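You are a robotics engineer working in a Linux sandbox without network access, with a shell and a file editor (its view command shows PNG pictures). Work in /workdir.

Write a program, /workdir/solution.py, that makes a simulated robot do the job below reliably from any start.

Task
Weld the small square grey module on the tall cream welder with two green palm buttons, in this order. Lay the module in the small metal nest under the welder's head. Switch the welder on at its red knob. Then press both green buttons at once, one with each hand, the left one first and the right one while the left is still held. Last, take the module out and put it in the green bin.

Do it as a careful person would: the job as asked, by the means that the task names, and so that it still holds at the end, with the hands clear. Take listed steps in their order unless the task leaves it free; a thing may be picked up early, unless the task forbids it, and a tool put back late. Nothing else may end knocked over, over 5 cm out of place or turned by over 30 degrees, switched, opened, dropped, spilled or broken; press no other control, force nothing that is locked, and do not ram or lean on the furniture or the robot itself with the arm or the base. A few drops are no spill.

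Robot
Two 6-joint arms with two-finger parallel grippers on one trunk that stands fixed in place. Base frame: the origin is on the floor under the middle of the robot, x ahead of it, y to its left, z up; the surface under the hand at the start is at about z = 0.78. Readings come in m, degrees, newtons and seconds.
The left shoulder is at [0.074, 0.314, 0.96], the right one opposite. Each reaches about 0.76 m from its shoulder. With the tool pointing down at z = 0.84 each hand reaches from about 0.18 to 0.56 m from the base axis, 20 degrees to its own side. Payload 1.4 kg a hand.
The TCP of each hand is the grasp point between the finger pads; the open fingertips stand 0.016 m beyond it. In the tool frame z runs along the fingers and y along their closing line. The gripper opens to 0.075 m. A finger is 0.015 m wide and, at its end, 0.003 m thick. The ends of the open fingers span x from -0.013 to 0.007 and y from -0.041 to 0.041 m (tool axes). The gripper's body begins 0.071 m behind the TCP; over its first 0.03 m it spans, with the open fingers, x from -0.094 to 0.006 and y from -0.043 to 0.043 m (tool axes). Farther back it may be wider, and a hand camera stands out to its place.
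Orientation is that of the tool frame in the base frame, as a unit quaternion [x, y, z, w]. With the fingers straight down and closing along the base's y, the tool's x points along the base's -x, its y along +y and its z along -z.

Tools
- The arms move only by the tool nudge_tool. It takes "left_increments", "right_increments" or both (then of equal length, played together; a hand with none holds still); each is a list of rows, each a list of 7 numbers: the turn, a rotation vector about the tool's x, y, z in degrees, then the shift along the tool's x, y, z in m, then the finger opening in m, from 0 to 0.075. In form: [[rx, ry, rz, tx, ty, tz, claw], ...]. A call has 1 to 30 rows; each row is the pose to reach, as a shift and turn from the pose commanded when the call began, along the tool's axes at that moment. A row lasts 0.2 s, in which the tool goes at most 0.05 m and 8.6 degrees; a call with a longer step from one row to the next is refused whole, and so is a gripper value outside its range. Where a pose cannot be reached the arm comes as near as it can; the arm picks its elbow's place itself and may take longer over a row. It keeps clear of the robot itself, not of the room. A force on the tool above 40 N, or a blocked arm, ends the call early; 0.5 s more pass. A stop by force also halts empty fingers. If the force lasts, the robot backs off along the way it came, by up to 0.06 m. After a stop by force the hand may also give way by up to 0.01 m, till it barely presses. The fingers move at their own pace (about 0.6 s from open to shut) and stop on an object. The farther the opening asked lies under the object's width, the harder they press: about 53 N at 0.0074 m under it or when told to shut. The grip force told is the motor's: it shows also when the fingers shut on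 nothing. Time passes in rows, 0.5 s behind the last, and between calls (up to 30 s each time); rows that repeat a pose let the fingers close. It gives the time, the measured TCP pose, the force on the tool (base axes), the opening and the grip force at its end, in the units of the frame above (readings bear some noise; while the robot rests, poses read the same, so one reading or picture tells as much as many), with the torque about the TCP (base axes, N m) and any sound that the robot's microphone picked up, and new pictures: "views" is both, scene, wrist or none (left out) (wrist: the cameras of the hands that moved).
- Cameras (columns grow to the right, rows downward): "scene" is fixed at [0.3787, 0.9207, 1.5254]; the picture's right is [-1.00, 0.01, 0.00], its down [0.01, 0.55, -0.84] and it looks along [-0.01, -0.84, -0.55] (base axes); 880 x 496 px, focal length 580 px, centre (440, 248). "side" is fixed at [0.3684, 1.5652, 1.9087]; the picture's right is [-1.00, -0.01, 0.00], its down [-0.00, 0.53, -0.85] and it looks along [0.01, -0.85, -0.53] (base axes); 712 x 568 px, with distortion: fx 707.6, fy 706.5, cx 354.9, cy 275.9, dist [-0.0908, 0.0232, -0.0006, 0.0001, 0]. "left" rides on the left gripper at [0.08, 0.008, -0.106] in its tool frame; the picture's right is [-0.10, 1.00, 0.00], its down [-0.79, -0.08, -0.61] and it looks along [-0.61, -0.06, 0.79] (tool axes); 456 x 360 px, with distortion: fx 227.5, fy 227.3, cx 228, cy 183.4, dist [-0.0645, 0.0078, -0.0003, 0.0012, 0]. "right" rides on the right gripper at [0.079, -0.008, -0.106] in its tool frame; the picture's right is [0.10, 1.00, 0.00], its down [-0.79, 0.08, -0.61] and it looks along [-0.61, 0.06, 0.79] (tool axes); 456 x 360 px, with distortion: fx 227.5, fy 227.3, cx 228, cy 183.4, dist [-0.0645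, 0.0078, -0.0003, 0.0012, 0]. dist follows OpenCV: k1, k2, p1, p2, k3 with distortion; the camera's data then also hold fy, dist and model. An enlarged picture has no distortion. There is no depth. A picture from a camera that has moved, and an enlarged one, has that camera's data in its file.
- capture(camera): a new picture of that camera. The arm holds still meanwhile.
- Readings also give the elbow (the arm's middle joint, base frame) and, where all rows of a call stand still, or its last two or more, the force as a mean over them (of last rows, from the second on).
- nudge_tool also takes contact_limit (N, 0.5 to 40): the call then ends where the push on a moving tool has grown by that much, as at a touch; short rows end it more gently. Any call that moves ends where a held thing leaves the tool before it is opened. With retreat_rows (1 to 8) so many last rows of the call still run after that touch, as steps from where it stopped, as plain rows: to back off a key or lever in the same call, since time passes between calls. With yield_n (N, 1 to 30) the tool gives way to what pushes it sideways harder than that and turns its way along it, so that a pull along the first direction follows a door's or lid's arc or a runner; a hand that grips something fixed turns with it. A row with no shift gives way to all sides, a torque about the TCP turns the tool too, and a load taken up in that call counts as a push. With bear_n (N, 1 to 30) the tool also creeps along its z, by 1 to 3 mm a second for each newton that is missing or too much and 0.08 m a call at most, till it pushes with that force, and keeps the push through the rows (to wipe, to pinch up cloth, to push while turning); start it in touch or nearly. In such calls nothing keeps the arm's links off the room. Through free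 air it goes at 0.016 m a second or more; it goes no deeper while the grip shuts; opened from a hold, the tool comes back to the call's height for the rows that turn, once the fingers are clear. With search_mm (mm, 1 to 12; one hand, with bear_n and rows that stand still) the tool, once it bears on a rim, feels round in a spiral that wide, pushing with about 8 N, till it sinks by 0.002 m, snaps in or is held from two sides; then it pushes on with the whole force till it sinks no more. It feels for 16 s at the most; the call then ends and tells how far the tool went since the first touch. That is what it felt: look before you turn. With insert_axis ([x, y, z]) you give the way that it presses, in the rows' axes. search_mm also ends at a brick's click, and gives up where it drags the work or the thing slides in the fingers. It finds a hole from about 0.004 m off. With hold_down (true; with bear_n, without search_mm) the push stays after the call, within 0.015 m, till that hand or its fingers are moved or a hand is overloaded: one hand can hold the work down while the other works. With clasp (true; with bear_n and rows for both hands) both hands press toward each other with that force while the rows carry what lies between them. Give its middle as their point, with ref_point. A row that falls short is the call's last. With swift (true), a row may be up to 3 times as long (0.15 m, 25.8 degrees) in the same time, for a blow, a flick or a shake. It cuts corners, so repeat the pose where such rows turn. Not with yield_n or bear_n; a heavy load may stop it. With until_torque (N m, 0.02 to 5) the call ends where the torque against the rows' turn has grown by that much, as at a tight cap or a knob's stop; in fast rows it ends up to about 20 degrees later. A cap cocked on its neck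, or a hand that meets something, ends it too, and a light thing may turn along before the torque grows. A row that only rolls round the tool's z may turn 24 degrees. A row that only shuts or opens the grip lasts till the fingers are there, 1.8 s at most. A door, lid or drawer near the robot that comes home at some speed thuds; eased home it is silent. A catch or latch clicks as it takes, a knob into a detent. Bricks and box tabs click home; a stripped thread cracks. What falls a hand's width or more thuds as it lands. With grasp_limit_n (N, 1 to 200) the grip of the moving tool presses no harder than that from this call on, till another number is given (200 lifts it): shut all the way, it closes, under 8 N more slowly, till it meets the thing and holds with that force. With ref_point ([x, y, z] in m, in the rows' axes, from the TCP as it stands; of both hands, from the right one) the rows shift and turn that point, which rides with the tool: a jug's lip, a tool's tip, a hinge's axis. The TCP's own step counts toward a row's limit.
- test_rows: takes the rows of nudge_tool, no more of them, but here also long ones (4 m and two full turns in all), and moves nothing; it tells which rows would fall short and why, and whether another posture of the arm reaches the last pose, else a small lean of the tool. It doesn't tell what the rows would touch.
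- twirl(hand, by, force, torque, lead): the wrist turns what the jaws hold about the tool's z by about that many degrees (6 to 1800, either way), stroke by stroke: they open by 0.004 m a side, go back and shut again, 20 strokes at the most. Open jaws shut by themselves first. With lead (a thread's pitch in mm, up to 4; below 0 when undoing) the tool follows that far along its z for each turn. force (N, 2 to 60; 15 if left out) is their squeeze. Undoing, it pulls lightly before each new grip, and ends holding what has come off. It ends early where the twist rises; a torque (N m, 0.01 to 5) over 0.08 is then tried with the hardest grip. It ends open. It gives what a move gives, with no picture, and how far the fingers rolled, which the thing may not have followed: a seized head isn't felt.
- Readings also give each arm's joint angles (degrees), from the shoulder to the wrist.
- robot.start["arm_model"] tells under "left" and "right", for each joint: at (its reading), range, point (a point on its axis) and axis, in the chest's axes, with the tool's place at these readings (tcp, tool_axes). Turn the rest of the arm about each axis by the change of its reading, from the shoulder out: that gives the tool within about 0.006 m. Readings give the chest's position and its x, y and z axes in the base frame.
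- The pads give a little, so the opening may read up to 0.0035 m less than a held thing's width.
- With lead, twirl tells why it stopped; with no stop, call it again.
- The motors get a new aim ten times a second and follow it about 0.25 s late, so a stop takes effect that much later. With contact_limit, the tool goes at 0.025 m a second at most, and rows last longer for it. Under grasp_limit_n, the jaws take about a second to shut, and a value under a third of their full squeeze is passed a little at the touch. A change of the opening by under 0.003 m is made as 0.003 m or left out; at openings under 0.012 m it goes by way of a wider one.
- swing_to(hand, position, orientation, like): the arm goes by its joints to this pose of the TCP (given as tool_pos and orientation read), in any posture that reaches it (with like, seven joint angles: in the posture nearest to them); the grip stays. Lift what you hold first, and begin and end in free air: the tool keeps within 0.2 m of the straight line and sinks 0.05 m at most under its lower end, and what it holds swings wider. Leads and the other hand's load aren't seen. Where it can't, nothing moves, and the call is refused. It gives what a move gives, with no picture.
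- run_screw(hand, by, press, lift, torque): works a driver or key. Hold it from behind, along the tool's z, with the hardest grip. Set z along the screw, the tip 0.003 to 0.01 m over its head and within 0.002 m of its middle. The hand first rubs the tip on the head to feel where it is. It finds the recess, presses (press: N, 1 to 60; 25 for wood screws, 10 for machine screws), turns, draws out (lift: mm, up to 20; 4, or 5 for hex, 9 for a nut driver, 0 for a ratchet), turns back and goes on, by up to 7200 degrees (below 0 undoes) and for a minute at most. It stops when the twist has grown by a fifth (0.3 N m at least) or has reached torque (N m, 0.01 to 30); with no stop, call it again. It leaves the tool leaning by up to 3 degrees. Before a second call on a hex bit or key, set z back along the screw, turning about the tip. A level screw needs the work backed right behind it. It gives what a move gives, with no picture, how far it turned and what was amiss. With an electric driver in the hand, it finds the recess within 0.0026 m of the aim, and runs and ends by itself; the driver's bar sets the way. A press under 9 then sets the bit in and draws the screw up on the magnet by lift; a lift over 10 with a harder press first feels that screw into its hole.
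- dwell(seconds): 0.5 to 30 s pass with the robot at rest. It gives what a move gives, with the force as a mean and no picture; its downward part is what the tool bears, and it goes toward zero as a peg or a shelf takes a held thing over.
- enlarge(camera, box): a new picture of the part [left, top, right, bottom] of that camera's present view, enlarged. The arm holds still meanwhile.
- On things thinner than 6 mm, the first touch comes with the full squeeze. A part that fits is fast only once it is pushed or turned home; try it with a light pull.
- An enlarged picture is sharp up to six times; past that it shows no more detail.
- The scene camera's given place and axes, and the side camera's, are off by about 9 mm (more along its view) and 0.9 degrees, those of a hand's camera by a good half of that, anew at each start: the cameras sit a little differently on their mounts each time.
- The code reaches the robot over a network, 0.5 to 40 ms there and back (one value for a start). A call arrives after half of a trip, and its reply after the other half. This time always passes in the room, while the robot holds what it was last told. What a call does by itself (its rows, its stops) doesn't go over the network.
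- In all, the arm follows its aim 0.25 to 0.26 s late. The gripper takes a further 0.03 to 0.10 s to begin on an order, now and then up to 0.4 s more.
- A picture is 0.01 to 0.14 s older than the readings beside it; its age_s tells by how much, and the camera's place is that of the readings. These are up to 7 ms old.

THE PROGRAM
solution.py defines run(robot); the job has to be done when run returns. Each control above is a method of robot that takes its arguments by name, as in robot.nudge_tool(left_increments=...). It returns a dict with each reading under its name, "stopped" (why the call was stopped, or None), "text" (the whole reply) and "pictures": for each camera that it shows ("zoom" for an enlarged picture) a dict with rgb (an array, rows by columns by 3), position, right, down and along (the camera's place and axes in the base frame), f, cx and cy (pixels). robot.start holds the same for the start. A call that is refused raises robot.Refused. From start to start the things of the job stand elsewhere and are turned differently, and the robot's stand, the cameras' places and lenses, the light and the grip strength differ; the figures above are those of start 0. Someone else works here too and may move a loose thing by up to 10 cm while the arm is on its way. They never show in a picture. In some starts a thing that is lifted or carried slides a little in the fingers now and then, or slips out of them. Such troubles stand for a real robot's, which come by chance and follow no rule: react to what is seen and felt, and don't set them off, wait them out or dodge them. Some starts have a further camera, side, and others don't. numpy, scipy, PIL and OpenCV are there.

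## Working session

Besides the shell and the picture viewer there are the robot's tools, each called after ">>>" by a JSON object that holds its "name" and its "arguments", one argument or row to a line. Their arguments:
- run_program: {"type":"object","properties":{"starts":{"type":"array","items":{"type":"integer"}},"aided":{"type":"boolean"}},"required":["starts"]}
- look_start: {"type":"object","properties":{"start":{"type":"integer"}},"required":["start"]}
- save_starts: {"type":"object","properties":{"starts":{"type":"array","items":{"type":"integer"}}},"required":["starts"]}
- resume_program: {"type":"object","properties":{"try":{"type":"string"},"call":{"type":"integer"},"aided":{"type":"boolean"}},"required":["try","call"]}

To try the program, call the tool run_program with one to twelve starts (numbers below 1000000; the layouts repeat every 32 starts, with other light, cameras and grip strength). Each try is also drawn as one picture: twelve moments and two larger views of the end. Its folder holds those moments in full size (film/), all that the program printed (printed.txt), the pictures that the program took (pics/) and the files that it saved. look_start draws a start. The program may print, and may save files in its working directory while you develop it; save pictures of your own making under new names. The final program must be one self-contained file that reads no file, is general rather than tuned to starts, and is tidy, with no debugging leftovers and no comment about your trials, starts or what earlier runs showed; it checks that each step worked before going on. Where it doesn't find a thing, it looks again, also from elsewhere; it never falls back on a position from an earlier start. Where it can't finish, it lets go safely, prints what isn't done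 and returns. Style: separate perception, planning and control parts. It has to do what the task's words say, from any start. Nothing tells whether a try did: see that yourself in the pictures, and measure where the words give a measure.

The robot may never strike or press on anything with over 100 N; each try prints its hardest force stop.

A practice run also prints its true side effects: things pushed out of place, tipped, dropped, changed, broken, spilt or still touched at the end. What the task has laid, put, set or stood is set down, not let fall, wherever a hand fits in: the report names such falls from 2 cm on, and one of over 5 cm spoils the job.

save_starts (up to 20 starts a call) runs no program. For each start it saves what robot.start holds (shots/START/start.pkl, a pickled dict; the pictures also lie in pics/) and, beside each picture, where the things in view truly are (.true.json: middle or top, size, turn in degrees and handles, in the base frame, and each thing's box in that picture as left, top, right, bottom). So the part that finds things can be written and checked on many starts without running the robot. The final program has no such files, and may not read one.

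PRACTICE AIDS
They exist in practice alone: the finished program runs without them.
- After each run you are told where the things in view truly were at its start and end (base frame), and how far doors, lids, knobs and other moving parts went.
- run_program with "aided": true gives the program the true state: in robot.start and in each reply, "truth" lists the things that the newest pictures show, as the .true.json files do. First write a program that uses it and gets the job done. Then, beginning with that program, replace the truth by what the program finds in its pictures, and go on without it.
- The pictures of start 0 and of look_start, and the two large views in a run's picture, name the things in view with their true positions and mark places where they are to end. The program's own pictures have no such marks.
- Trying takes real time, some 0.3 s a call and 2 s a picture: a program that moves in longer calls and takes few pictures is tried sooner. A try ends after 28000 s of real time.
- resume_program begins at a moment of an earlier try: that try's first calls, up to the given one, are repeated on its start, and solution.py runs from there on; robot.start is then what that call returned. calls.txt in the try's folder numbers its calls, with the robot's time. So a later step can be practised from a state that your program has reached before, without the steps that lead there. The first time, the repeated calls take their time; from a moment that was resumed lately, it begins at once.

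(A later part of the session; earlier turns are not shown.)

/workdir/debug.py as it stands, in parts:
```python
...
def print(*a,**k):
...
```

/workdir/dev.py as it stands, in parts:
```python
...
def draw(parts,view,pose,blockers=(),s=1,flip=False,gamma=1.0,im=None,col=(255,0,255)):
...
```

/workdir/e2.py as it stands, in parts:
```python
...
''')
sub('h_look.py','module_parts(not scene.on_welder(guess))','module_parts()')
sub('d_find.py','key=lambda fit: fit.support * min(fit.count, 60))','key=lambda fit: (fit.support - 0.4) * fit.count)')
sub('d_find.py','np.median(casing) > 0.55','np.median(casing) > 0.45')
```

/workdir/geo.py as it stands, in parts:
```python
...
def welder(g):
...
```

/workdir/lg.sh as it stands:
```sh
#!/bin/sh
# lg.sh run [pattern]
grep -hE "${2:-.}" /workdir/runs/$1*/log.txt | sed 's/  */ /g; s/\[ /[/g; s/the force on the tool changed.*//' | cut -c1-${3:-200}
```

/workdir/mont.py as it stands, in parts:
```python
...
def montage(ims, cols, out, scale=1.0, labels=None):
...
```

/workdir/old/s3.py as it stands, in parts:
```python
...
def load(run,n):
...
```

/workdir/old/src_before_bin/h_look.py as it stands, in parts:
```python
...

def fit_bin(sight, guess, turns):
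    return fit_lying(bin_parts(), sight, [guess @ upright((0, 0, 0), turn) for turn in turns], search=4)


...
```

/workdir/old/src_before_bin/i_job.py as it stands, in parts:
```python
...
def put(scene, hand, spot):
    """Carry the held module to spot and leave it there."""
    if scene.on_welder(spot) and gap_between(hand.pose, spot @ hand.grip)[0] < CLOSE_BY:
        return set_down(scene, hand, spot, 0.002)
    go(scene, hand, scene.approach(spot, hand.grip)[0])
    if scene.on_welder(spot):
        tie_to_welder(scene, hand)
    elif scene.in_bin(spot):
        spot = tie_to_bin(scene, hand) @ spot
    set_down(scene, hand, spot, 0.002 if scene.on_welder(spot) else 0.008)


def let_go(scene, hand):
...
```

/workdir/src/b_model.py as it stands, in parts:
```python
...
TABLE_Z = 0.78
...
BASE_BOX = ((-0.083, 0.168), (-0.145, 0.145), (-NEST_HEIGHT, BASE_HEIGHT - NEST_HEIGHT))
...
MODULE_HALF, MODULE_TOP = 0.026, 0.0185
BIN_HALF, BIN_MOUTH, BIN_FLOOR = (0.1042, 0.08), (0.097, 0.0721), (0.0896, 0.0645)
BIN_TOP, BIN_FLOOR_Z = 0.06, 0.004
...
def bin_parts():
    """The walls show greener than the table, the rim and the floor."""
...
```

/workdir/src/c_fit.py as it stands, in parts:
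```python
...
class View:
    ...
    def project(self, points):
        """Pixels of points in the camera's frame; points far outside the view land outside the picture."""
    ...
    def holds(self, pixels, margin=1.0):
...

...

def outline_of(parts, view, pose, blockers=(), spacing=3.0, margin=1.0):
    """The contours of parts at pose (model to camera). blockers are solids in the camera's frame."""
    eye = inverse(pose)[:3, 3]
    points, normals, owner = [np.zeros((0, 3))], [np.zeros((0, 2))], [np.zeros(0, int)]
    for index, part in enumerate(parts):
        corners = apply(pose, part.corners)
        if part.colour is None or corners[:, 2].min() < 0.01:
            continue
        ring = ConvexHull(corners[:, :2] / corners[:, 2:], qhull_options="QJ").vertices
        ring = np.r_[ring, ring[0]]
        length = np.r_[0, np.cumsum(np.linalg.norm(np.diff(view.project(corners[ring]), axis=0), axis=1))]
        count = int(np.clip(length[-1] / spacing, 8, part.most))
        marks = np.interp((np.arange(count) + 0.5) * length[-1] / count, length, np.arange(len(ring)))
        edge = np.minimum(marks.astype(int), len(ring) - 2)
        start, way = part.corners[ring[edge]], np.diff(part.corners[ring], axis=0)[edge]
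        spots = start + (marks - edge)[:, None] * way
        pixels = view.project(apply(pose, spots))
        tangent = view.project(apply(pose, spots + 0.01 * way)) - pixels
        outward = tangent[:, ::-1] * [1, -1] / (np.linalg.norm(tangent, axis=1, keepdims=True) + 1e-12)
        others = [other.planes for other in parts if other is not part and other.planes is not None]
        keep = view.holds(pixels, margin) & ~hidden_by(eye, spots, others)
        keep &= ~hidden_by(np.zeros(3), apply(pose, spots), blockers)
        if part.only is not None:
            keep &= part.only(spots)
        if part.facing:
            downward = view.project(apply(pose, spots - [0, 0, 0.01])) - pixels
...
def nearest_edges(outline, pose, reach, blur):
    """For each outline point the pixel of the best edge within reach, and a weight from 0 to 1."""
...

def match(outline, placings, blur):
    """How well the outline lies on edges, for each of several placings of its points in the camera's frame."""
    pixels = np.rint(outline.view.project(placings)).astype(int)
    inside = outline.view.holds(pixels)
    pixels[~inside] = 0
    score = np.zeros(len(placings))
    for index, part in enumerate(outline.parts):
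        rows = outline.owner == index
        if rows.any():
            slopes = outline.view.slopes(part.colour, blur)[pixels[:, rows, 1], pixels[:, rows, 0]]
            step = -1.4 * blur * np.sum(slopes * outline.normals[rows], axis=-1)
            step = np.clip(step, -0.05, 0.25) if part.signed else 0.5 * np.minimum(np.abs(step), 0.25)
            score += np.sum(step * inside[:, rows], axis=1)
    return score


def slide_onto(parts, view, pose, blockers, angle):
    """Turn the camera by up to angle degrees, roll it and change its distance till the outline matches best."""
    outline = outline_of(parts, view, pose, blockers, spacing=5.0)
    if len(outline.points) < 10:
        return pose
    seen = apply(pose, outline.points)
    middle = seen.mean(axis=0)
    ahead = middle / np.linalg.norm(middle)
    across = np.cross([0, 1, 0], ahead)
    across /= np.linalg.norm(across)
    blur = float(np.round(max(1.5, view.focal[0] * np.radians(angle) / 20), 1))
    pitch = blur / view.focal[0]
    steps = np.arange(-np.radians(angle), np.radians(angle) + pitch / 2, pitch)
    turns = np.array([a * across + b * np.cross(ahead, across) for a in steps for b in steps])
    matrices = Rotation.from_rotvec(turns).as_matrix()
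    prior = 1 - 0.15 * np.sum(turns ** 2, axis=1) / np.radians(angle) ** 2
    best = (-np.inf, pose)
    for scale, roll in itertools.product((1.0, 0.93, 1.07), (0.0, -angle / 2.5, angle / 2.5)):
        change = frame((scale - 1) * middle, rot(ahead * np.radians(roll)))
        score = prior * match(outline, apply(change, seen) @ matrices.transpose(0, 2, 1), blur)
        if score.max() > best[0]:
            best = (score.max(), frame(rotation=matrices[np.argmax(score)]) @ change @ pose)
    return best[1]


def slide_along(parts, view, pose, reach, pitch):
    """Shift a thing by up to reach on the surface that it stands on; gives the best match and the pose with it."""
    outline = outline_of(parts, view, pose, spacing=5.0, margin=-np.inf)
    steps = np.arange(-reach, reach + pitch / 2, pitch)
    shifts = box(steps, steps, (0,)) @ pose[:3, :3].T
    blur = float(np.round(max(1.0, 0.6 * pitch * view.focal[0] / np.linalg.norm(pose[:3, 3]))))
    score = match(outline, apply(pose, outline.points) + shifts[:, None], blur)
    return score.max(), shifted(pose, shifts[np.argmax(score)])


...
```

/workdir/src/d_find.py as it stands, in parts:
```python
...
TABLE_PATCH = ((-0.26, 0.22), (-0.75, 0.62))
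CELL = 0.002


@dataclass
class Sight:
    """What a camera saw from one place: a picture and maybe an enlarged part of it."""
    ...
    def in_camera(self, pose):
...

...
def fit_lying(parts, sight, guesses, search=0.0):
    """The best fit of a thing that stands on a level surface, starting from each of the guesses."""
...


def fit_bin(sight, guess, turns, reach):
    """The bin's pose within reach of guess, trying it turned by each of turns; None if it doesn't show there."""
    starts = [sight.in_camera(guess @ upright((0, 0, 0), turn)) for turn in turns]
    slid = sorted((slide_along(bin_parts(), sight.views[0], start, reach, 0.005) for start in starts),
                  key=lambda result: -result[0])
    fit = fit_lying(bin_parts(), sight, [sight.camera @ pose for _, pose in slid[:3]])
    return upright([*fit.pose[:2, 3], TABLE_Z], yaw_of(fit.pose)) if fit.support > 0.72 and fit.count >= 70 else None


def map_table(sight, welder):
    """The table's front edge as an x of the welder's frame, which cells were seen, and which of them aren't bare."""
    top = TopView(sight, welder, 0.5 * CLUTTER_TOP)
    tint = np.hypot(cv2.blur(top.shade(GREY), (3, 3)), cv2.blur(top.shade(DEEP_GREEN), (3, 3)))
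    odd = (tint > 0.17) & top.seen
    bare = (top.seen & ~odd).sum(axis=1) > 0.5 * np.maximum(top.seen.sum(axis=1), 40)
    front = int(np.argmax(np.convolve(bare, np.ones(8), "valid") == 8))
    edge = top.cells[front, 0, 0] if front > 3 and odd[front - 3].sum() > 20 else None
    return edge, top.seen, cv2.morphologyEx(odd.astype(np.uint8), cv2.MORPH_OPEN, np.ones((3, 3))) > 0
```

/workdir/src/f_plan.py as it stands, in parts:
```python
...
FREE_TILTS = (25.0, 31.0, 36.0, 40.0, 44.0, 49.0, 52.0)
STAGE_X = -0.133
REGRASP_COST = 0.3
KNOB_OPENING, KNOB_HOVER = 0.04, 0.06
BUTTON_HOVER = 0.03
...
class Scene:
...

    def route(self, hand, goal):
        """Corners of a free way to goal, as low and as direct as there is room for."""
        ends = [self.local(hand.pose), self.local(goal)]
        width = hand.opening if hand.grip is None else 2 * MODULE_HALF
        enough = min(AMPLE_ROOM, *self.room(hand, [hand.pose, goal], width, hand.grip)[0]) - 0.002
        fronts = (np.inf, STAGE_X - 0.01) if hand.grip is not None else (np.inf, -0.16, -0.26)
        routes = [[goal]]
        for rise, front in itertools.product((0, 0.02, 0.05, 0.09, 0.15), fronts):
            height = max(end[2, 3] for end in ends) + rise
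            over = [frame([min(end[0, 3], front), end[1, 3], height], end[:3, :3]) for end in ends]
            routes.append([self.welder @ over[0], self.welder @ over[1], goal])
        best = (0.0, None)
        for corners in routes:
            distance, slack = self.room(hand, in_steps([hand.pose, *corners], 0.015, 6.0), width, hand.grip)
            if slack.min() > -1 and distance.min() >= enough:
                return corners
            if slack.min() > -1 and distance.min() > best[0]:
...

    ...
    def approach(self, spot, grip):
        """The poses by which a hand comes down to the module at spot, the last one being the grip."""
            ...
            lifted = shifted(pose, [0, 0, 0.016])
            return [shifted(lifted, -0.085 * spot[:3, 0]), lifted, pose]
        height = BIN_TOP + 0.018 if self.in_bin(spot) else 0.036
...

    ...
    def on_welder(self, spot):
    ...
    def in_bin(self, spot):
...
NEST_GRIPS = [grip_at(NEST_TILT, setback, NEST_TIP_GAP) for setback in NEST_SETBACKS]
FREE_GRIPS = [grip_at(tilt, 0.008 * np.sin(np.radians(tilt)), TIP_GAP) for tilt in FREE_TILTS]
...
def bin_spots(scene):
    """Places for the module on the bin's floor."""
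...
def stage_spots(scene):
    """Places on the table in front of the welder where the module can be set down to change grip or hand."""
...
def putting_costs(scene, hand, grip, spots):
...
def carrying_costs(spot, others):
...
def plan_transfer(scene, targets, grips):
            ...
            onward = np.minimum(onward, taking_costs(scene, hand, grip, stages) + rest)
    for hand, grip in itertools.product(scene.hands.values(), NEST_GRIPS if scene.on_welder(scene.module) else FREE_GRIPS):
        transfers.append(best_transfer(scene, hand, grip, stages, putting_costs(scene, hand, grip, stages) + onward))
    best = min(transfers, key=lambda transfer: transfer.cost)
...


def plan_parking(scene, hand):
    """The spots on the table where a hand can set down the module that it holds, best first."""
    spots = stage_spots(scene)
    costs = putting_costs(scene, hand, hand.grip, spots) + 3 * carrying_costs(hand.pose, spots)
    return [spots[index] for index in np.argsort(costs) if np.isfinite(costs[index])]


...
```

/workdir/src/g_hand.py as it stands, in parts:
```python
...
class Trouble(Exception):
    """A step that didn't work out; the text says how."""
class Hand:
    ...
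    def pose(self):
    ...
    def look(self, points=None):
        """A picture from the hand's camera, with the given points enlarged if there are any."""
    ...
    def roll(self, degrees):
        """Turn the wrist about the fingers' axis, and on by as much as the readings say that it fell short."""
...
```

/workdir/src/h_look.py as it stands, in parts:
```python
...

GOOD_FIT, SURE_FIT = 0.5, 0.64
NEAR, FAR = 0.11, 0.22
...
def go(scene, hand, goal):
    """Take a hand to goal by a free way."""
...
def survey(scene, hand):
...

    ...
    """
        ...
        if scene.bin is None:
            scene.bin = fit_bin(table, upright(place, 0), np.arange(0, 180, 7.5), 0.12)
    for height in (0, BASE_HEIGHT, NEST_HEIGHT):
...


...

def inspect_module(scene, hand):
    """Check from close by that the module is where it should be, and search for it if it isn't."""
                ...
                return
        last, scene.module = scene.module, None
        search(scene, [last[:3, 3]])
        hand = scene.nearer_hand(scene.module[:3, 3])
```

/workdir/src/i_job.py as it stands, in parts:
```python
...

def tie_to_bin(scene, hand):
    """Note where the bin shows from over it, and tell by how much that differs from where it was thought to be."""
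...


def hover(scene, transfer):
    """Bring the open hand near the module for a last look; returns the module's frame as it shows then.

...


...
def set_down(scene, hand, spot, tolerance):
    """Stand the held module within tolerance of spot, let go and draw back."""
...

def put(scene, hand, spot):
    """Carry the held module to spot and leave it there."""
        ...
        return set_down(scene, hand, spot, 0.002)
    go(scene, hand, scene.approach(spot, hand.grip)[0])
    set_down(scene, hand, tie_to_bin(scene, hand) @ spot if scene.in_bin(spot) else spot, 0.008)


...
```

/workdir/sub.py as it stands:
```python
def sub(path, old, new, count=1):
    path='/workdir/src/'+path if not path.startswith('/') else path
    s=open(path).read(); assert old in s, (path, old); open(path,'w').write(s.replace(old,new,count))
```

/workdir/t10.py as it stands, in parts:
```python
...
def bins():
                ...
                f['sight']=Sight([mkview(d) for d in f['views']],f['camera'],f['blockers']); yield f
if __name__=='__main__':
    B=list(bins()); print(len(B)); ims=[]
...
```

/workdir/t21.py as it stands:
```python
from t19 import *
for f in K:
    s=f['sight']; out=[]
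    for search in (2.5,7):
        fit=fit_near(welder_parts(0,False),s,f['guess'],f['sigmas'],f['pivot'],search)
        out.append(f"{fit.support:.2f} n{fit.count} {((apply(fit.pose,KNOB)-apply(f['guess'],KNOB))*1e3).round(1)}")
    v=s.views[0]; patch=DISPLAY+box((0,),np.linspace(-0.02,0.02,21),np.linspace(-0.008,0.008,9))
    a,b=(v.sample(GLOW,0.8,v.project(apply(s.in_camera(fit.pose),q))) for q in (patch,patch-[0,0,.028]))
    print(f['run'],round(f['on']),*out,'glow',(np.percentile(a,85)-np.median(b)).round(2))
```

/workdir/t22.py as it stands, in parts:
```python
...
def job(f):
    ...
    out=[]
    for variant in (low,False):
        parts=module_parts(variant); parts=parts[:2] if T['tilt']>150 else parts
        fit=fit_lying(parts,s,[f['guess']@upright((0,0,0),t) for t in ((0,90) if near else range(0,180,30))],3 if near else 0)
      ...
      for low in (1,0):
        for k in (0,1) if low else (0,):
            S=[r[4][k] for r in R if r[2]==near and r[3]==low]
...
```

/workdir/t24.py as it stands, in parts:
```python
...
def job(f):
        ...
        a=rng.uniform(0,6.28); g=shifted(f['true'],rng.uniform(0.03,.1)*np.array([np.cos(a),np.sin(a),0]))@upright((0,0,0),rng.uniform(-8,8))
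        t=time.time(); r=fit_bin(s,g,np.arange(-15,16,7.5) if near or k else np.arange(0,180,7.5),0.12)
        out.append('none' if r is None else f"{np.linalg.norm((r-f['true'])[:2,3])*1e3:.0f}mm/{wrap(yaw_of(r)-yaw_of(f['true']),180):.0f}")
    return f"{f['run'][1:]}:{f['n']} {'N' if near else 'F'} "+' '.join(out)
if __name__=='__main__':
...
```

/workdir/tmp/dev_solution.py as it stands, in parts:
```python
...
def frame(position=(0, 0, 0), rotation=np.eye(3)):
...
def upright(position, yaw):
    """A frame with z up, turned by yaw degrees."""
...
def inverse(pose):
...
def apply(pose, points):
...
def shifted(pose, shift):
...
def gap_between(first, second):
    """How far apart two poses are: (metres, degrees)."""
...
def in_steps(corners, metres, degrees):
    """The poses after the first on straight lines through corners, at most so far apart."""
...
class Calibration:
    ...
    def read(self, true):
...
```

```bash
cd /workdir && cat > e3.py <<'E'
from sub import sub
sub('d_find.py','''    """The bin's pose within reach of guess, trying it turned by each of turns; None if it doesn't show there."""
    starts = [sight.in_camera(guess @ upright((0, 0, 0), turn)) for turn in turns]
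    slid = sorted((slide_along(bin_parts(), sight.views[0], start, reach, 0.005) for start in starts),
                  key=lambda result: -result[0])
    fit = fit_lying(bin_parts(), sight, [sight.camera @ pose for _, pose in slid[:3]])
''','''    """The bin's pose near guess, trying it turned by each of turns; None if it doesn't show there.

    From close by its outline changes with its place, so the ground is then searched in smaller tiles.
    """
    tiles = int(np.ceil(BIN_REACH / (0.25 * gap_between(sight.camera, guess)[0])))
    middles = np.linspace(-BIN_REACH, BIN_REACH, 2 * tiles + 1)[1::2]
    starts = [sight.in_camera(guess @ upright((x, y, 0), turn))
              for x, y, turn in itertools.product(middles, middles, turns)]
    slid = sorted((slide_along(bin_parts(), sight.views[0], start, BIN_REACH / tiles, 0.005) for start in starts),
                  key=lambda result: -result[0])
    fit = fit_lying(bin_parts(), sight, [sight.camera @ pose for _, pose in slid[:4]])
''')
sub('d_find.py','def fit_bin(sight, guess, turns, reach):','def fit_bin(sight, guess, turns):')
sub('d_find.py','CELL = 0.002\n','CELL = 0.002\nBIN_REACH = 0.12\n')
sub('h_look.py','np.arange(0, 180, 7.5), 0.12)','np.arange(0, 180, 7.5))')
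sub('/workdir/t24.py','7.5),0.12)','7.5))')
sub('/workdir/t24.py','''+' '.join(out)''','''+' '.join(out) if any(o=='none' or int(o.split('mm')[0])>10 for o in out) else 'ok' ''')
E
python3 e3.py; time OMP_NUM_THREADS=1 python3 t24.py
```

```text
ok | 25_start14:11 F none none | ok | ok | ok | 25_start23:16 F none none | ok | 25_start23:20 F none none | ok | 25_start23:25 F none none | ok | ok | ok | ok | ok | ok | ok | ok | ok | ok | ok | ok | ok | ok | ok | ok | ok | 26_start12:7 F none none | ok | ok | ok | 26_start17:9 F none none | 26_start17:11 F 16mm/-0 16mm/-0 | ok | ok | ok | ok | ok | ok | ok | ok | ok | ok | 27_start12:7 F none none | ok | ok | 27_start15:43 F none none | ok | 27_start18:7 F none none | ok | ok | ok | ok | ok | ok | 27_start5:36 F none none | ok | ok | 27_start6:69 N none none
real	0m40.464s
user	1m11.547s
sys	0m3.818s
```

```bash
cd /workdir && cat > t25.py <<'E'
from t10 import *
ims=[]
for f in bins():
    if (f['run'],f['n']) in {('027_start15',43),('027_start6',69),('026_start17',11)}:
        s=f['sight']; fit=fit_lying(bin_parts(),s,[f['true']]); print(f['run'],fit.support,fit.count,(fit.pose-f['true'])[:3,3]*1e3)
        ims.append(draw(bin_parts(),s.views[0],s.in_camera(fit.pose),s.blockers,1.4,True))
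montage(ims,3,'tmp/a.png',1.0)
E
python3 t25.py; ./lg.sh 027_start6 fit_bin
```

```text
026_start17 0.96 175 [  7.4474 -13.5289  -1.2005]
027_start15 0.7142857142857143 35 [ 1.3685 -4.1179  0.0298]
027_start6 0.14545454545454545 110 [ 4.5738  3.5377 -0.7966]
[31 37] f9 fit_bin sup 0.97 n 157 at [-98.2 -312.7 -48.8] 17.1 tilt 0.2 err [2.8 -5.7 -3.8] 0.1 true [-101. -307. -45.] 17.0 tilt 0
[236 314] f69 fit_bin sup 0.72 n 105 at [-102.9 -306.6 -42.7] 16.6 tilt 1.2 err [-3.9 7.4 2.3] 0.6 true [-99. -314. -45.] 16.0 tilt 0
```

View /workdir/tmp/a.png

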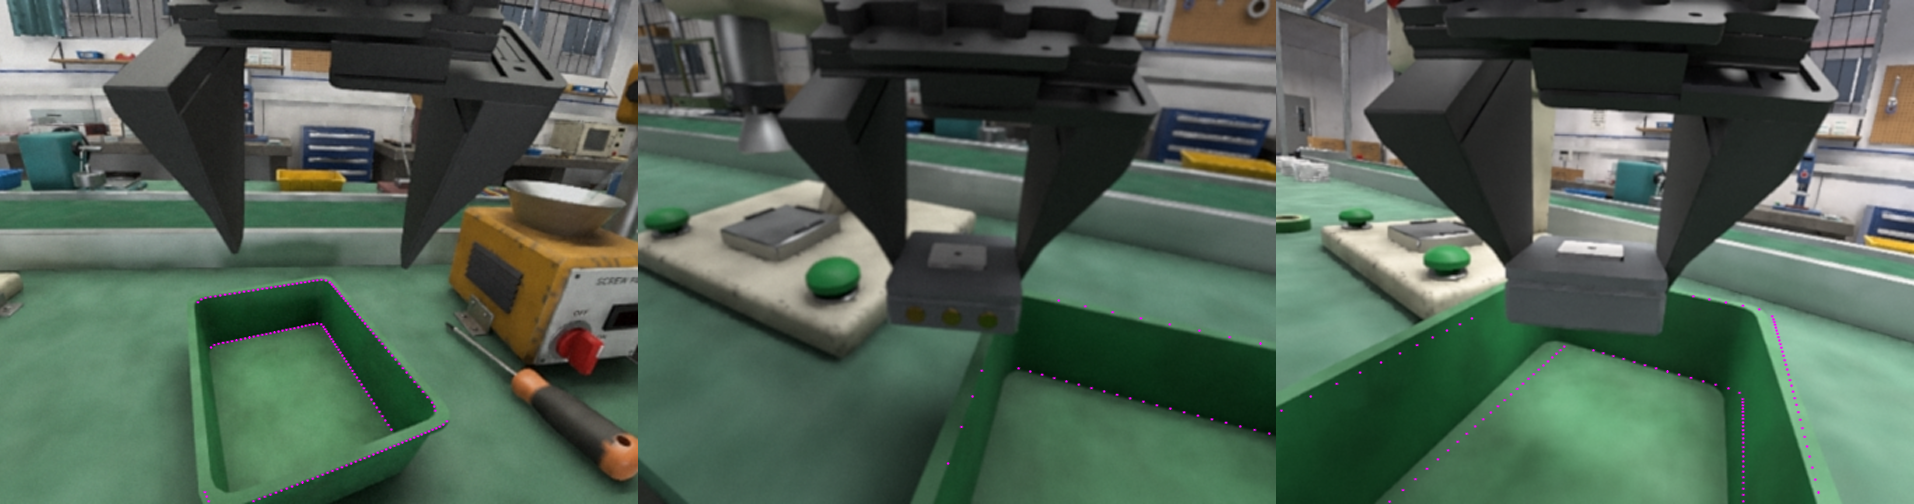

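```bash
cd /workdir && cat > e4.py <<'E'
from sub import sub
s=open('src/c_fit.py').read()
a=s.index('def outline_of('); b=s.index('        pixels = view.project(apply(pose, spots))\n        tangent')
s=s[:a]+'''def contour_of(corners, eye):
    """A closed line round a convex part as seen from eye, in short steps; None if the eye is too close for that."""
    rays = corners - eye
    for ahead in (rays.mean(axis=0) / np.linalg.norm(rays.mean(axis=0)), np.array([0, 0, -1.0])):
        if (rays @ ahead).min() > 0.005:
            across = np.cross(ahead, np.eye(3)[np.argmin(np.abs(ahead))])
            flat = rays @ np.c_[across, np.cross(ahead, across)] / (rays @ ahead)[:, None]
            ring = corners[ConvexHull(flat, qhull_options="QJ").vertices]
            steps = np.linspace(ring, np.roll(ring, -1, axis=0), 12, endpoint=False, axis=1)
            return np.vstack([*steps, ring[0]])
    return None


def outline_of(parts, view, pose, blockers=(), spacing=3.0, margin=1.0):
    """The contours of parts at pose (model to camera). blockers are solids in the camera's frame."""
    eye = inverse(pose)[:3, 3]
    points, normals, owner = [np.zeros((0, 3))], [np.zeros((0, 2))], [np.zeros(0, int)]
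    for index, part in enumerate(parts):
        line = None if part.colour is None else contour_of(part.corners, eye)
        if line is None:
            continue
        pixels = view.project(apply(pose, line))
        inside = view.holds(pixels, margin - 30)
        length = np.r_[0, np.cumsum(np.linalg.norm(np.diff(pixels, axis=0), axis=1) * (inside[1:] & inside[:-1]))]
        if length[-1] < spacing:
            continue
        count = int(np.clip(length[-1] / spacing, 8, part.most))
        marks = np.interp((np.arange(count) + 0.5) * length[-1] / count, length, np.arange(len(line)))
        edge = np.minimum(marks.astype(int), len(line) - 2)
        way = np.diff(line, axis=0)[edge]
        spots = line[edge] + (marks - edge)[:, None] * way
'''+s[b:]
s=s.replace('spots + 0.01 * way','spots + 0.1 * way').replace('spacing=5.0, margin=-np.inf)','spacing=5.0, margin=-120)')
open('src/c_fit.py','w').write(s)
sub('d_find.py','''[sight.camera @ pose for _, pose in slid[:4]])''','''[sight.camera @ pose for _, pose in slid[:4]], search=2)''')
E
python3 e4.py; time OMP_NUM_THREADS=1 python3 t24.py; python3 t21.py | head -8; sed -i 's/module_parts(variant)/module_parts()/; s/for variant in (low,False)/for variant in (False,)/; s/for k in (0,1) if low else (0,)/for k in (0,)/; s/Pool(4)/Pool(2)/' t22.py;  OMP_NUM_THREADS=1 python3 t22.py
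python3 - <<'E'
import pickle
F=pickle.load(open('/workdir/runs/027_start6/fits.pkl','rb')); last=None
for f in F:
    T=f['truth'].get('parts bin')
    if T and T['centre']!=last: print(f['n'],f['name'],T['centre'],T['yaw']); last=T['centre']
E
./lg.sh 027_start6 . 150 | tail -22
```

```text
ok | 25_start14:11 F none none | ok | ok | ok | 25_start23:16 F none none | ok | 25_start23:20 F none none | ok | ok | ok | ok | ok | ok | 25_start29:31 N 6mm/1 none | ok | ok | ok | ok | ok | ok | ok | ok | ok | 25_start8:66 N 4mm/-0 37mm/-0 | ok | 25_start8:76 N 5mm/-0 none | 26_start12:7 F none none | ok | ok | ok | 26_start17:9 F 7mm/-2 none | 26_start17:11 F 16mm/-0 16mm/-0 | ok | ok | 26_start20:31 N 4mm/0 none | ok | 26_start23:29 F none 6mm/0 | ok | ok | ok | ok | ok | 27_start12:7 F none none | ok | ok | 27_start15:43 F 28mm/-89 8mm/1 | ok | 27_start18:7 F none none | ok | ok | ok | ok | ok | ok | 27_start5:36 F none none | ok | ok | 27_start6:69 N 8mm/0 none
024_start0 0 0.82 n168 [-7.5  1.   3.9] 0.82 n168 [-7.5  1.   3.9] glow -1.07
024_start0 90 0.75 n189 [0.5 2.4 0.9] 0.75 n189 [0.5 2.4 0.9] glow 1.15
024_start23 0 0.87 n207 [ 3.7 -0.7 -1.6] 0.87 n207 [ 3.7 -0.7 -1.7] glow -1.7
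024_start23 90 0.75 n198 [-0.   2.1  1.1] 0.75 n198 [-0.1  2.1  1. ] glow 1.08
024_start4 0 0.85 n218 [ 4.6  1.5 -2.2] 0.85 n218 [ 4.6  1.5 -2.2] glow -1.06
024_start4 90 0.68 n214 [-1.3  0.3  0.3] 0.68 n214 [-1.3  0.3  0.3] glow 1.44
024_start8 0 0.88 n207 [ 1.3 -1.8  3.1] 0.88 n207 [ 1.3 -1.8  3.1] glow -1.29
024_start8 90 0.77 n203 [ 1.9 -0.2  1.5] 0.77 n203 [ 1.9 -0.2  1.5] glow 1.22
near 1 table 1 variant 0 193 [0.73 0.79 0.8  0.86 0.92] bad [(0.34, 252, 67, True), (0.36, 200, 73, False), (0.36, 430, 76, False), (0.4, 525, 17, False), (0.44, 528, 16, False)]
near 1 table 0 variant 0 51 [0.8  0.84 0.86 0.91 0.95] bad [(0.33, 481, 57, False), (0.39, 471, 56, False)]
near 0 table 1 variant 0 31 [0.78 0.83 0.85 0.89 0.92] bad [(0.42, 120, 246, True), (0.43, 81, 161, False), (0.44, 95, 211, True), (0.49, 63, 28, True), (0.53, 49, 110, False)]
near 0 table 0 variant 0 1 [0.92 0.92 0.92 0.92 0.92] bad [(0.36, 70, 271, True), (0.36, 80, 358, False), (0.44, 70, 127, False), (0.45, 108, 114, False), (0.46, 57, 322, False)]
0 calibrate_camera [0.589, -0.207, 0.81] 17.0
69 fit_bin [0.591, -0.214, 0.81] 16.0
[223 297] go<rest left read+ [-213.6 322.3 137. ] miss [1.1 -0.3 1.5]
[224 301] go<hover right read+ [252.3 422.6 -154.9] miss [2.3 1.6 4.9]
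[227 302] f67 fit_welder sup 0.57 n 134 [0.2 -4.7 -0.2 -2. -0.3 -0.2]
[227 302] f68 fit_module sup 0.79 n 593 at [-136.3 -78.6 -42.4] -12.2 tilt 0.8 err [-0.3 0.4 2.6] -0.2 true [-136. -79. -45.] -12.0 tilt 0
[228 303] reach<take right read+ [-2.6 -5.7 -1.8] miss [-0.7 0.3 -1.2]
[231 307] feel right short -0.3 miss [-0.9 0.3 -0.3] rot [-0. 0.2 0. ] TRUE [-136. -79. -45.] yaw -12 tilt 0
[232 309] opening right 0.0 -> 0.051
[233 310] reach<draw_back right read+ [-2. -1.8 32.5] miss [-2.1 -2. -3.5]
[234 313] go<put right read+ [38.6 -224.6 49. ] miss [1.1 -3.2 3.1]
[236 314] f69 fit_bin sup 0.72 n 105 at [-102.9 -306.6 -42.7] 16.6 tilt 1.2 err [-3.9 7.4 2.3] 0.6 true [-99. -314. -45.] 16.0 tilt 0
[237 315] reach<set_down right read+ [-8.3 9.9 -7.1] miss [-2.7 1.2 -4. ]
[238 316] correct right read+ [2.5 -1.7 3.7] miss [-0.2 -0.5 -0.3] 0.2
[242 324] feel right short 9.4 miss [3. 0.6 9.3] rot [0.2 -0.9 -0.3] TRUE [-103. -298. -41.] yaw 32 tilt 3
[244 326] opening right 0.064 -> 0.064
[245 328] reach<draw_back right read+ [0.6 -0.8 74.4] miss [1.3 -0.5 -2.9]
[246 329] opening right 0.075 -> 0.075
[247 331] visit<inspect_module right read+ [-51.5 -1.2 -3.3] miss [-0.7 1.8 -1.8]
[250 332] f70 fit_welder sup 0.78 n 154 [-3.9 1.8 6.9 1. -0.1 0.4]
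[250 332] f71 fit_module sup 0.75 n 522 at [-105.5 -295.6 -38.8] 30.6 tilt 0.5 err [-2.5 2.4 2.2] -0.4 true [-103. -298. -41.] 31.0 tilt 0
[250 332] PRINT Done: put the module in the green bin.
[251 336] go<rest right read+ [-232.6 -199.8 125.7] miss [-0.7 -0.2 1.6]
[251 336] END cpu 37.197985861
real	0m48.794s
user	1m28.746s
sys	0m2.713s
```

```bash
cd /workdir && cat > t26.py <<'E'
from t10 import *
import dev
from multiprocessing import Pool
src=open('src/c_fit.py').read(); a=src.index('def match('); b=src.index('def slide_onto')
def job(arg):
    f,toll,top,search=arg
    exec(src[a:b].replace('np.sum(step * inside',f'np.sum((step - {toll}) * inside'),dev.__dict__)
    s2=open('src/d_find.py').read(); exec(s2[s2.index('def fit_bin'):s2.index('def map_table')].replace('slid[:4]], search=2',f'slid[:{top}]], search={search}'),dev.__dict__)
    out=[]; rng=np.random.default_rng(f['n']); s=f['sight']
    for k in range(4):
        an=rng.uniform(0,6.28); g=shifted(f['true'],rng.uniform(0.0,.1)*np.array([np.cos(an),np.sin(an),0]))@upright((0,0,0),rng.uniform(-8,8))
        r=dev.fit_bin(s,g,np.arange(-15,16,7.5))
        out.append('none' if r is None else 'ok' if np.linalg.norm((r-f['true'])[:2,3])<.012 else 'bad')
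    return out
if __name__=='__main__':
    B=[f for f in bins() if f['run']>'025' and len(f['blockers'])<8 and f['sight'].camera[2,3]<0.78+0.2]; print(len(B))
    import collections
    for cfg in ((0,4,2),(0.05,4,2),(0.1,4,2),(0.1,4,0),(0.1,8,2)):
        with Pool(2) as P: print(cfg,collections.Counter(sum(P.map(job,[(f,*cfg) for f in B]),[])),flush=True)
E
time OMP_NUM_THREADS=1 python3 t26.py
```

```text
17
(0, 4, 2) Counter({'ok': 57, 'none': 9, 'bad': 2})
(0.05, 4, 2) Counter({'ok': 62, 'none': 5, 'bad': 1})
(0.1, 4, 2) Counter({'ok': 49, 'none': 16, 'bad': 3})
(0.1, 4, 0) Counter({'ok': 50, 'none': 16, 'bad': 2})
(0.1, 8, 2) Counter({'ok': 53, 'none': 12, 'bad': 3})
real	1m43.592s
user	3m14.445s
sys	0m3.530s
```

```bash
cd /workdir && cat > t27.py <<'E'
from t10 import *
B=[f for f in bins() if f['run']>'025' and len(f['blockers'])<8 and f['sight'].camera[2,3]<0.78+0.2]
ims=[]
for f in B:
    s=f['sight']; fit=fit_lying(bin_parts(),s,[f['true']],search=4); o=outline_of(bin_parts(),s.views[0],s.in_camera(fit.pose),s.blockers)
    e,w=nearest_edges(o,s.in_camera(fit.pose),2,0.8)
    print(f['run'],f['n'],round(fit.support,2),fit.count,((fit.pose-f['true'])[:3,3]*1e3).round(),'cam z',round((s.camera[2,3]-.78)*1e3),[(int(k),int((o.owner==k).sum()),round(float((w[o.owner==k]>.15).mean()),2)) for k in np.unique(o.owner)])
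    if (f['run'],f['n']) in {('025_start29',31),('025_start8',66),('026_start20',31),('026_start23',29),('027_start15',43),('027_start6',69)}:
        ims.append(draw(bin_parts(),s.views[0],s.in_camera(fit.pose),s.blockers,1.3,True))
montage(ims,3,'tmp/a.png',1.0)
E
python3 t27.py
```

```text
025_start29 31 0.88 193 [ 4. -5. -2.] cam z 154 [(0, 10, 0.9), (5, 68, 0.99), (6, 66, 1.0), (7, 49, 1.0)]
025_start8 51 0.98 183 [ 2. -3. -1.] cam z 124 [(5, 74, 0.96), (6, 53, 1.0), (7, 56, 1.0)]
025_start8 56 0.96 198 [ 2. -3. -1.] cam z 128 [(5, 74, 0.95), (6, 57, 1.0), (7, 67, 1.0)]
025_start8 61 0.99 171 [ 2. -4. -0.] cam z 109 [(5, 6, 1.0), (6, 62, 1.0), (7, 103, 1.0)]
025_start8 66 0.98 172 [ 2. -4.  0.] cam z 108 [(5, 9, 1.0), (6, 60, 1.0), (7, 103, 1.0)]
025_start8 71 0.98 163 [ 3. -4. -0.] cam z 111 [(6, 59, 1.0), (7, 104, 1.0)]
025_start8 76 0.99 176 [ 2. -4. -0.] cam z 110 [(5, 13, 1.0), (6, 64, 1.0), (7, 99, 1.0)]
026_start14 34 0.96 216 [ 5. -7.  2.] cam z 106 [(5, 71, 1.0), (6, 61, 1.0), (7, 84, 0.99)]
026_start17 33 0.75 248 [-0. -8. -1.] cam z 137 [(0, 29, 0.83), (5, 34, 0.15), (6, 87, 0.99), (7, 98, 0.99)]
026_start20 31 0.96 173 [ 2. -4. -2.] cam z 144 [(5, 68, 0.97), (6, 60, 1.0), (7, 45, 1.0)]
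026_start23 29 0.89 196 [ 4. -4. -3.] cam z 167 [(0, 12, 0.42), (5, 22, 0.59), (6, 79, 1.0), (7, 83, 1.0)]
026_start8 58 0.97 178 [ 2. -6. -0.] cam z 108 [(5, 15, 1.0), (6, 63, 0.98), (7, 100, 1.0)]
027_start1 39 0.98 165 [ 3. -4. -3.] cam z 166 [(5, 61, 0.97), (6, 58, 1.0), (7, 46, 1.0)]
027_start15 43 0.97 160 [ 8. -2. -8.] cam z 173 [(6, 94, 1.0), (7, 66, 0.95)]
027_start2 60 0.87 256 [-4. -2. -2.] cam z 149 [(6, 130, 1.0), (7, 126, 0.95)]
027_start5 32 0.92 184 [ 0.  1. -2.] cam z 170 [(0, 52, 1.0), (5, 66, 0.97), (6, 48, 1.0), (7, 18, 1.0)]
027_start6 69 0.71 222 [-1.  8.  1.] cam z 132 [(6, 108, 0.95), (7, 115, 0.98)]
```

View /workdir/tmp/a.png

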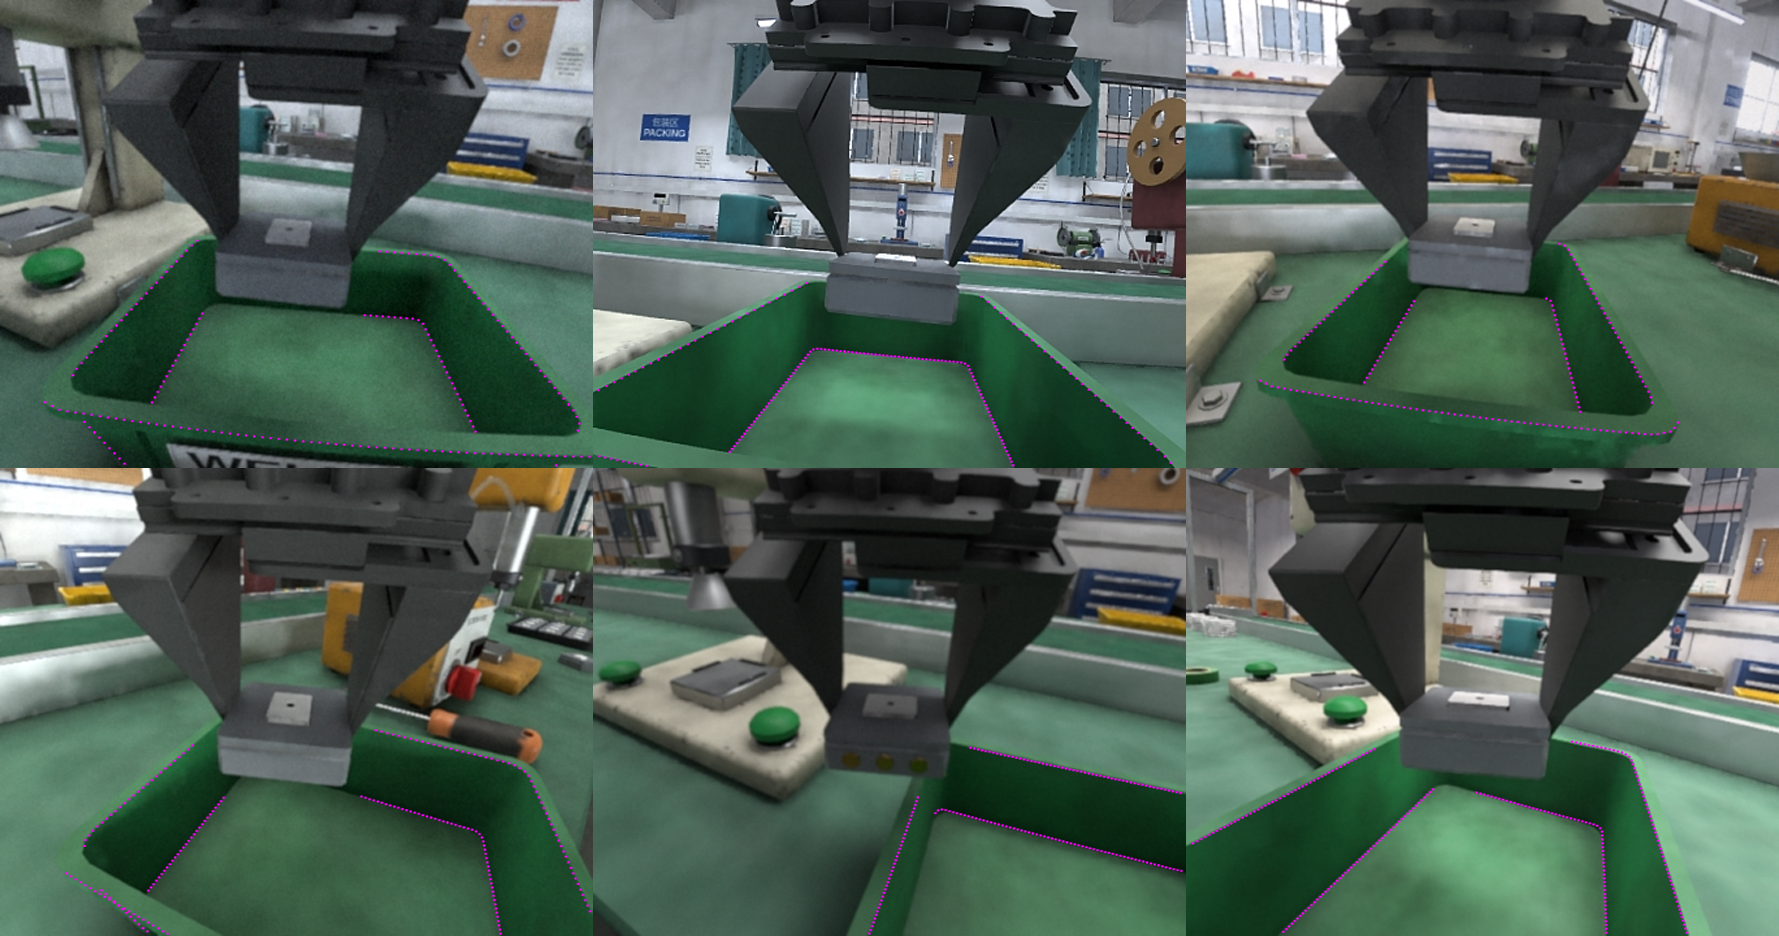

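```bash
cd /workdir && cat > e5.py <<'E'
from sub import sub
sub('c_fit.py','''def match(outline, placings, blur):
    """How well the outline lies on edges, for each of several placings of its points in the camera's frame."""''','''def match(outline, placings, blur, toll=0.0):
    """How well the outline lies on edges, for each of several placings of its points in the camera's frame.

    toll is taken off for each point in the picture, so that a long outline doesn't win by its length.
    """''')
sub('c_fit.py','np.sum(step * inside','np.sum((step - toll) * inside')
sub('c_fit.py','+ shifts[:, None], blur)','+ shifts[:, None], blur, toll=0.05)')
sub('d_find.py','''[sight.camera @ pose for _, pose in slid[:4]], search=2)''','''[guess, *(sight.camera @ pose for _, pose in slid[:5])], search=3)''')
sub('d_find.py','fit.support > 0.72 and fit.count >= 70','fit.support > 0.68 and fit.count >= 70')

# planning
sub('f_plan.py','STAGE_X = -0.133\n','STAGE_X, PORCH_X = -0.133, -0.115\n')
sub('f_plan.py','''    def route(self, hand, goal):
        """Corners of a free way to goal, as low and as direct as there is room for."""''','''    def from_bin(self, points):
        """How far points are from the ground that the bin stands on, seen from above."""
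        if self.bin is None:
            return np.full(len(points), np.inf)
        return np.linalg.norm(np.maximum(np.abs(apply(inverse(self.bin), points)[:, :2]) - BIN_HALF, 0), axis=1)

    def exposure(self, hand, corners):
        """How far a hand goes low beside the bin, which may have been moved, or carries the module over the welder."""
        points = np.array(in_steps([hand.pose, *corners], 0.01, 90))[:, :3, 3]
        exposed = (self.from_bin(points) < BIN_DOUBT) & (points[:, 2] < TABLE_Z + BIN_TOP + 0.03)
        if hand.grip is not None:
            local = apply(inverse(self.welder), points)
            exposed |= (local[:, 0] > PORCH_X) & (np.abs(local[:, 1]) < BASE_BOX[1][1] + MODULE_HALF)
        return np.linalg.norm(np.diff(points[:, :2], axis=0), axis=1) @ exposed[1:]

    def route(self, hand, goal):
        """Corners of a free way to goal, as little exposed, as low and as direct as there is room for."""''')
sub('f_plan.py','''        for corners in routes:
            distance''','''        for corners in sorted(routes, key=lambda corners: self.exposure(hand, corners) // 0.03):
            distance''')
sub('f_plan.py','REGRASP_COST = 0.3\n','BIN_DOUBT = 0.15\nREGRASP_COST = 0.3\n')
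sub('f_plan.py','''            return [shifted(lifted, -0.085 * spot[:3, 0]), lifted, pose]''','''            back = max(self.local(spot)[0, 3] - PORCH_X, 0.05)
            return [shifted(lifted, -back * spot[:3, 0]), lifted, pose]''')
sub('f_plan.py','''@dataclass
class Transfer:''','''def crowding_costs(scene, spots):
    """The module is better set down well away from the bin."""
    return 4 * np.maximum(1 - scene.from_bin(np.array(spots)[:, :3, 3]) / BIN_DOUBT, 0) ** 2


@dataclass
class Transfer:''')
sub('f_plan.py','''    for hand, grip in itertools.product(scene.hands.values(), NEST_GRIPS if scene.on_welder(scene.module) else FREE_GRIPS):
''','''    onward += crowding_costs(scene, stages)
    first_grips = NEST_GRIPS if scene.on_welder(scene.module) else FREE_GRIPS
    for hand, grip in itertools.product(scene.hands.values(), first_grips):
''')
sub('f_plan.py','''def plan_parking(scene, hand):
    """The spots on the table where a hand can set down the module that it holds, best first."""
    spots = stage_spots(scene)
    costs = putting_costs(scene, hand, hand.grip, spots) + 3 * carrying_costs(hand.pose, spots)
    return [spots[index] for index in np.argsort(costs) if np.isfinite(costs[index])]
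''','''def plan_putting(scene, hand, spots, costs=0.0):
    """Those of the spots where a hand can set down the module that it holds, best first."""
    costs = costs + putting_costs(scene, hand, hand.grip, spots) + carrying_costs(hand.pose, spots)
    return [spots[index] for index in np.argsort(costs) if np.isfinite(costs[index])]


def plan_parking(scene, hand):
    spots = stage_spots(scene)
    return plan_putting(scene, hand, spots, crowding_costs(scene, spots))
''')

# looking
sub('h_look.py','GOOD_FIT, SURE_FIT = 0.5, 0.64','GOOD_FIT, SURE_FIT = 0.5, 0.62')
sub('h_look.py','''def inspect_module(scene, hand):''','''def find_bin_again(scene, hand):
    """Note where the bin stands now, as seen from where the hand is or else from farther back."""
    for back in (0, 0.05, 0.05):
        if back:
            go(scene, hand, shifted(hand.pose, [-back, 0, back]))
        found = fit_bin(hand.look(), scene.bin, np.arange(-15, 16, 7.5) if not back else np.arange(0, 180, 7.5))
        if found is not None:
            scene.bin = found
            return
    raise Trouble("the bin isn't where it was")


def search_anew(scene):
    """Forget where the loose things are and find them again, beginning where they were."""
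    places = [pose[:3, 3] for pose in (scene.module, scene.bin) if pose is not None]
    scene.module = scene.bin = None
    search(scene, places)


def inspect_module(scene, hand):''')
sub('h_look.py','''        last, scene.module = scene.module, None
        search(scene, [last[:3, 3]])
''','''        search_anew(scene)
''')

# job
s=open('src/i_job.py').read()
a=s.index('def tie_to_bin('); b=s.index('def hover(')
open('src/i_job.py','w').write(s[:a]+s[b:])
sub('i_job.py','''def put(scene, hand, spot):''','''def over_bin(scene, hand, spot):
    """Bring the held module over spot in the bin, or over a new one if the bin has been moved; returns the spot."""
    for _ in range(4):
        go(scene, hand, scene.approach(spot, hand.grip)[0])
        before = scene.bin
        find_bin_again(scene, hand)
        spot = scene.bin @ inverse(before) @ spot
        if gap_between(hand.pose, scene.approach(spot, hand.grip)[0])[0] < 0.02 and scene.in_bin(spot):
            return spot
        spot = next(iter(plan_putting(scene, hand, bin_spots(scene))), None)
        if spot is None:
            break
    raise Trouble("the bin is out of reach with this grip")


def put(scene, hand, spot):''')
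sub('i_job.py','''    go(scene, hand, scene.approach(spot, hand.grip)[0])
    set_down(scene, hand, tie_to_bin(scene, hand) @ spot if scene.in_bin(spot) else spot, 0.008)
''','''    if scene.in_bin(spot):
        return set_down(scene, hand, over_bin(scene, hand, spot), 0.008)
    go(scene, hand, scene.approach(spot, hand.grip)[0])
    set_down(scene, hand, spot, 0.008)
''')
E
python3 e5.py; python3 t3.py 0 4 8 14 20 23 29 12 2 5 15
```

```text
0 l25 y-75->(-0.13,0.08,0) c3.2 d45/24 | l67 y0->(0.00,0.00,0) c2.2 d27/9 | l67 y0->(-0.13,-0.04,0) c3.4 d10/24 | r25 y0->(-0.09,-0.27,25) c0.8 d31/21 10
4 l52 y-41->(-0.13,0.08,0) c6.1 d3/24 | l67 y0->(0.00,0.00,0) c2.2 d27/9 | l67 y0->(-0.13,0.00,0) c3.4 d10/24 | r31 y0->(-0.10,-0.25,-0) c0.9 d36/22 11
8 l25 y14->(-0.13,0.08,0) c3.2 d37/24 | l67 y0->(0.00,0.00,0) c2.2 d27/9 | l67 y0->(-0.13,-0.16,0) c5.2 d10/24 | r52 y0->(0.09,-0.30,0) c2.5 d35/8 6
14 l25 y4->(-0.13,0.12,0) c3.3 d45/24 | l67 y0->(0.00,0.00,0) c2.2 d27/9 | l67 y0->(-0.13,-0.16,0) c5.4 d10/24 | r52 y0->(0.10,-0.30,0) c2.8 d35/8 7
20 l25 y25->(-0.13,0.12,0) c3.2 d45/24 | l67 y0->(0.00,0.00,0) c2.2 d27/9 | l67 y0->(-0.13,-0.08,0) c3.9 d10/24 | r40 y0->(-0.02,-0.30,-10) c1.4 d37/13 9
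23 l67 y-1->(0.00,0.00,0) c2.2 d27/9 | l67 y0->(-0.13,-0.24,0) c3.7 d10/27 | r25 y0->(-0.06,-0.52,-47) c0.9 d45/21 10
29 l52 y-31->(-0.13,0.08,0) c4.9 d7/24 | l67 y0->(0.00,0.00,0) c2.2 d27/9 | l67 y0->(-0.13,-0.08,0) c3.4 d10/24 | r31 y0->(-0.05,-0.30,15) c0.9 d36/21 12
12 l36 y-4->(-0.13,0.08,0) c3.3 d22/24 | l67 y0->(0.00,0.00,0) c2.2 d27/9 | l67 y0->(-0.13,-0.08,0) c3.7 d10/24 | r31 y0->(-0.05,-0.30,-19) c1.2 d36/14 10
2 l25 y-54->(-0.13,0.12,0) c3.2 d34/24 | l67 y0->(0.00,0.00,0) c2.2 d27/9 | l67 y0->(-0.13,0.00,0) c3.5 d10/24 | r31 y0->(-0.06,-0.27,42) c1.0 d36/22 12
5 l67 y10->(0.00,0.00,0) c2.2 d27/9 | l67 y0->(-0.13,-0.08,0) c3.5 d10/24 | r25 y0->(-0.08,-0.32,-2) c0.9 d35/21 11
15 l67 y-37->(0.00,0.00,0) c2.5 d27/9 | l67 y0->(-0.13,0.00,0) c3.4 d10/24 | r25 y0->(-0.09,-0.23,19) c0.8 d28/21 11
```

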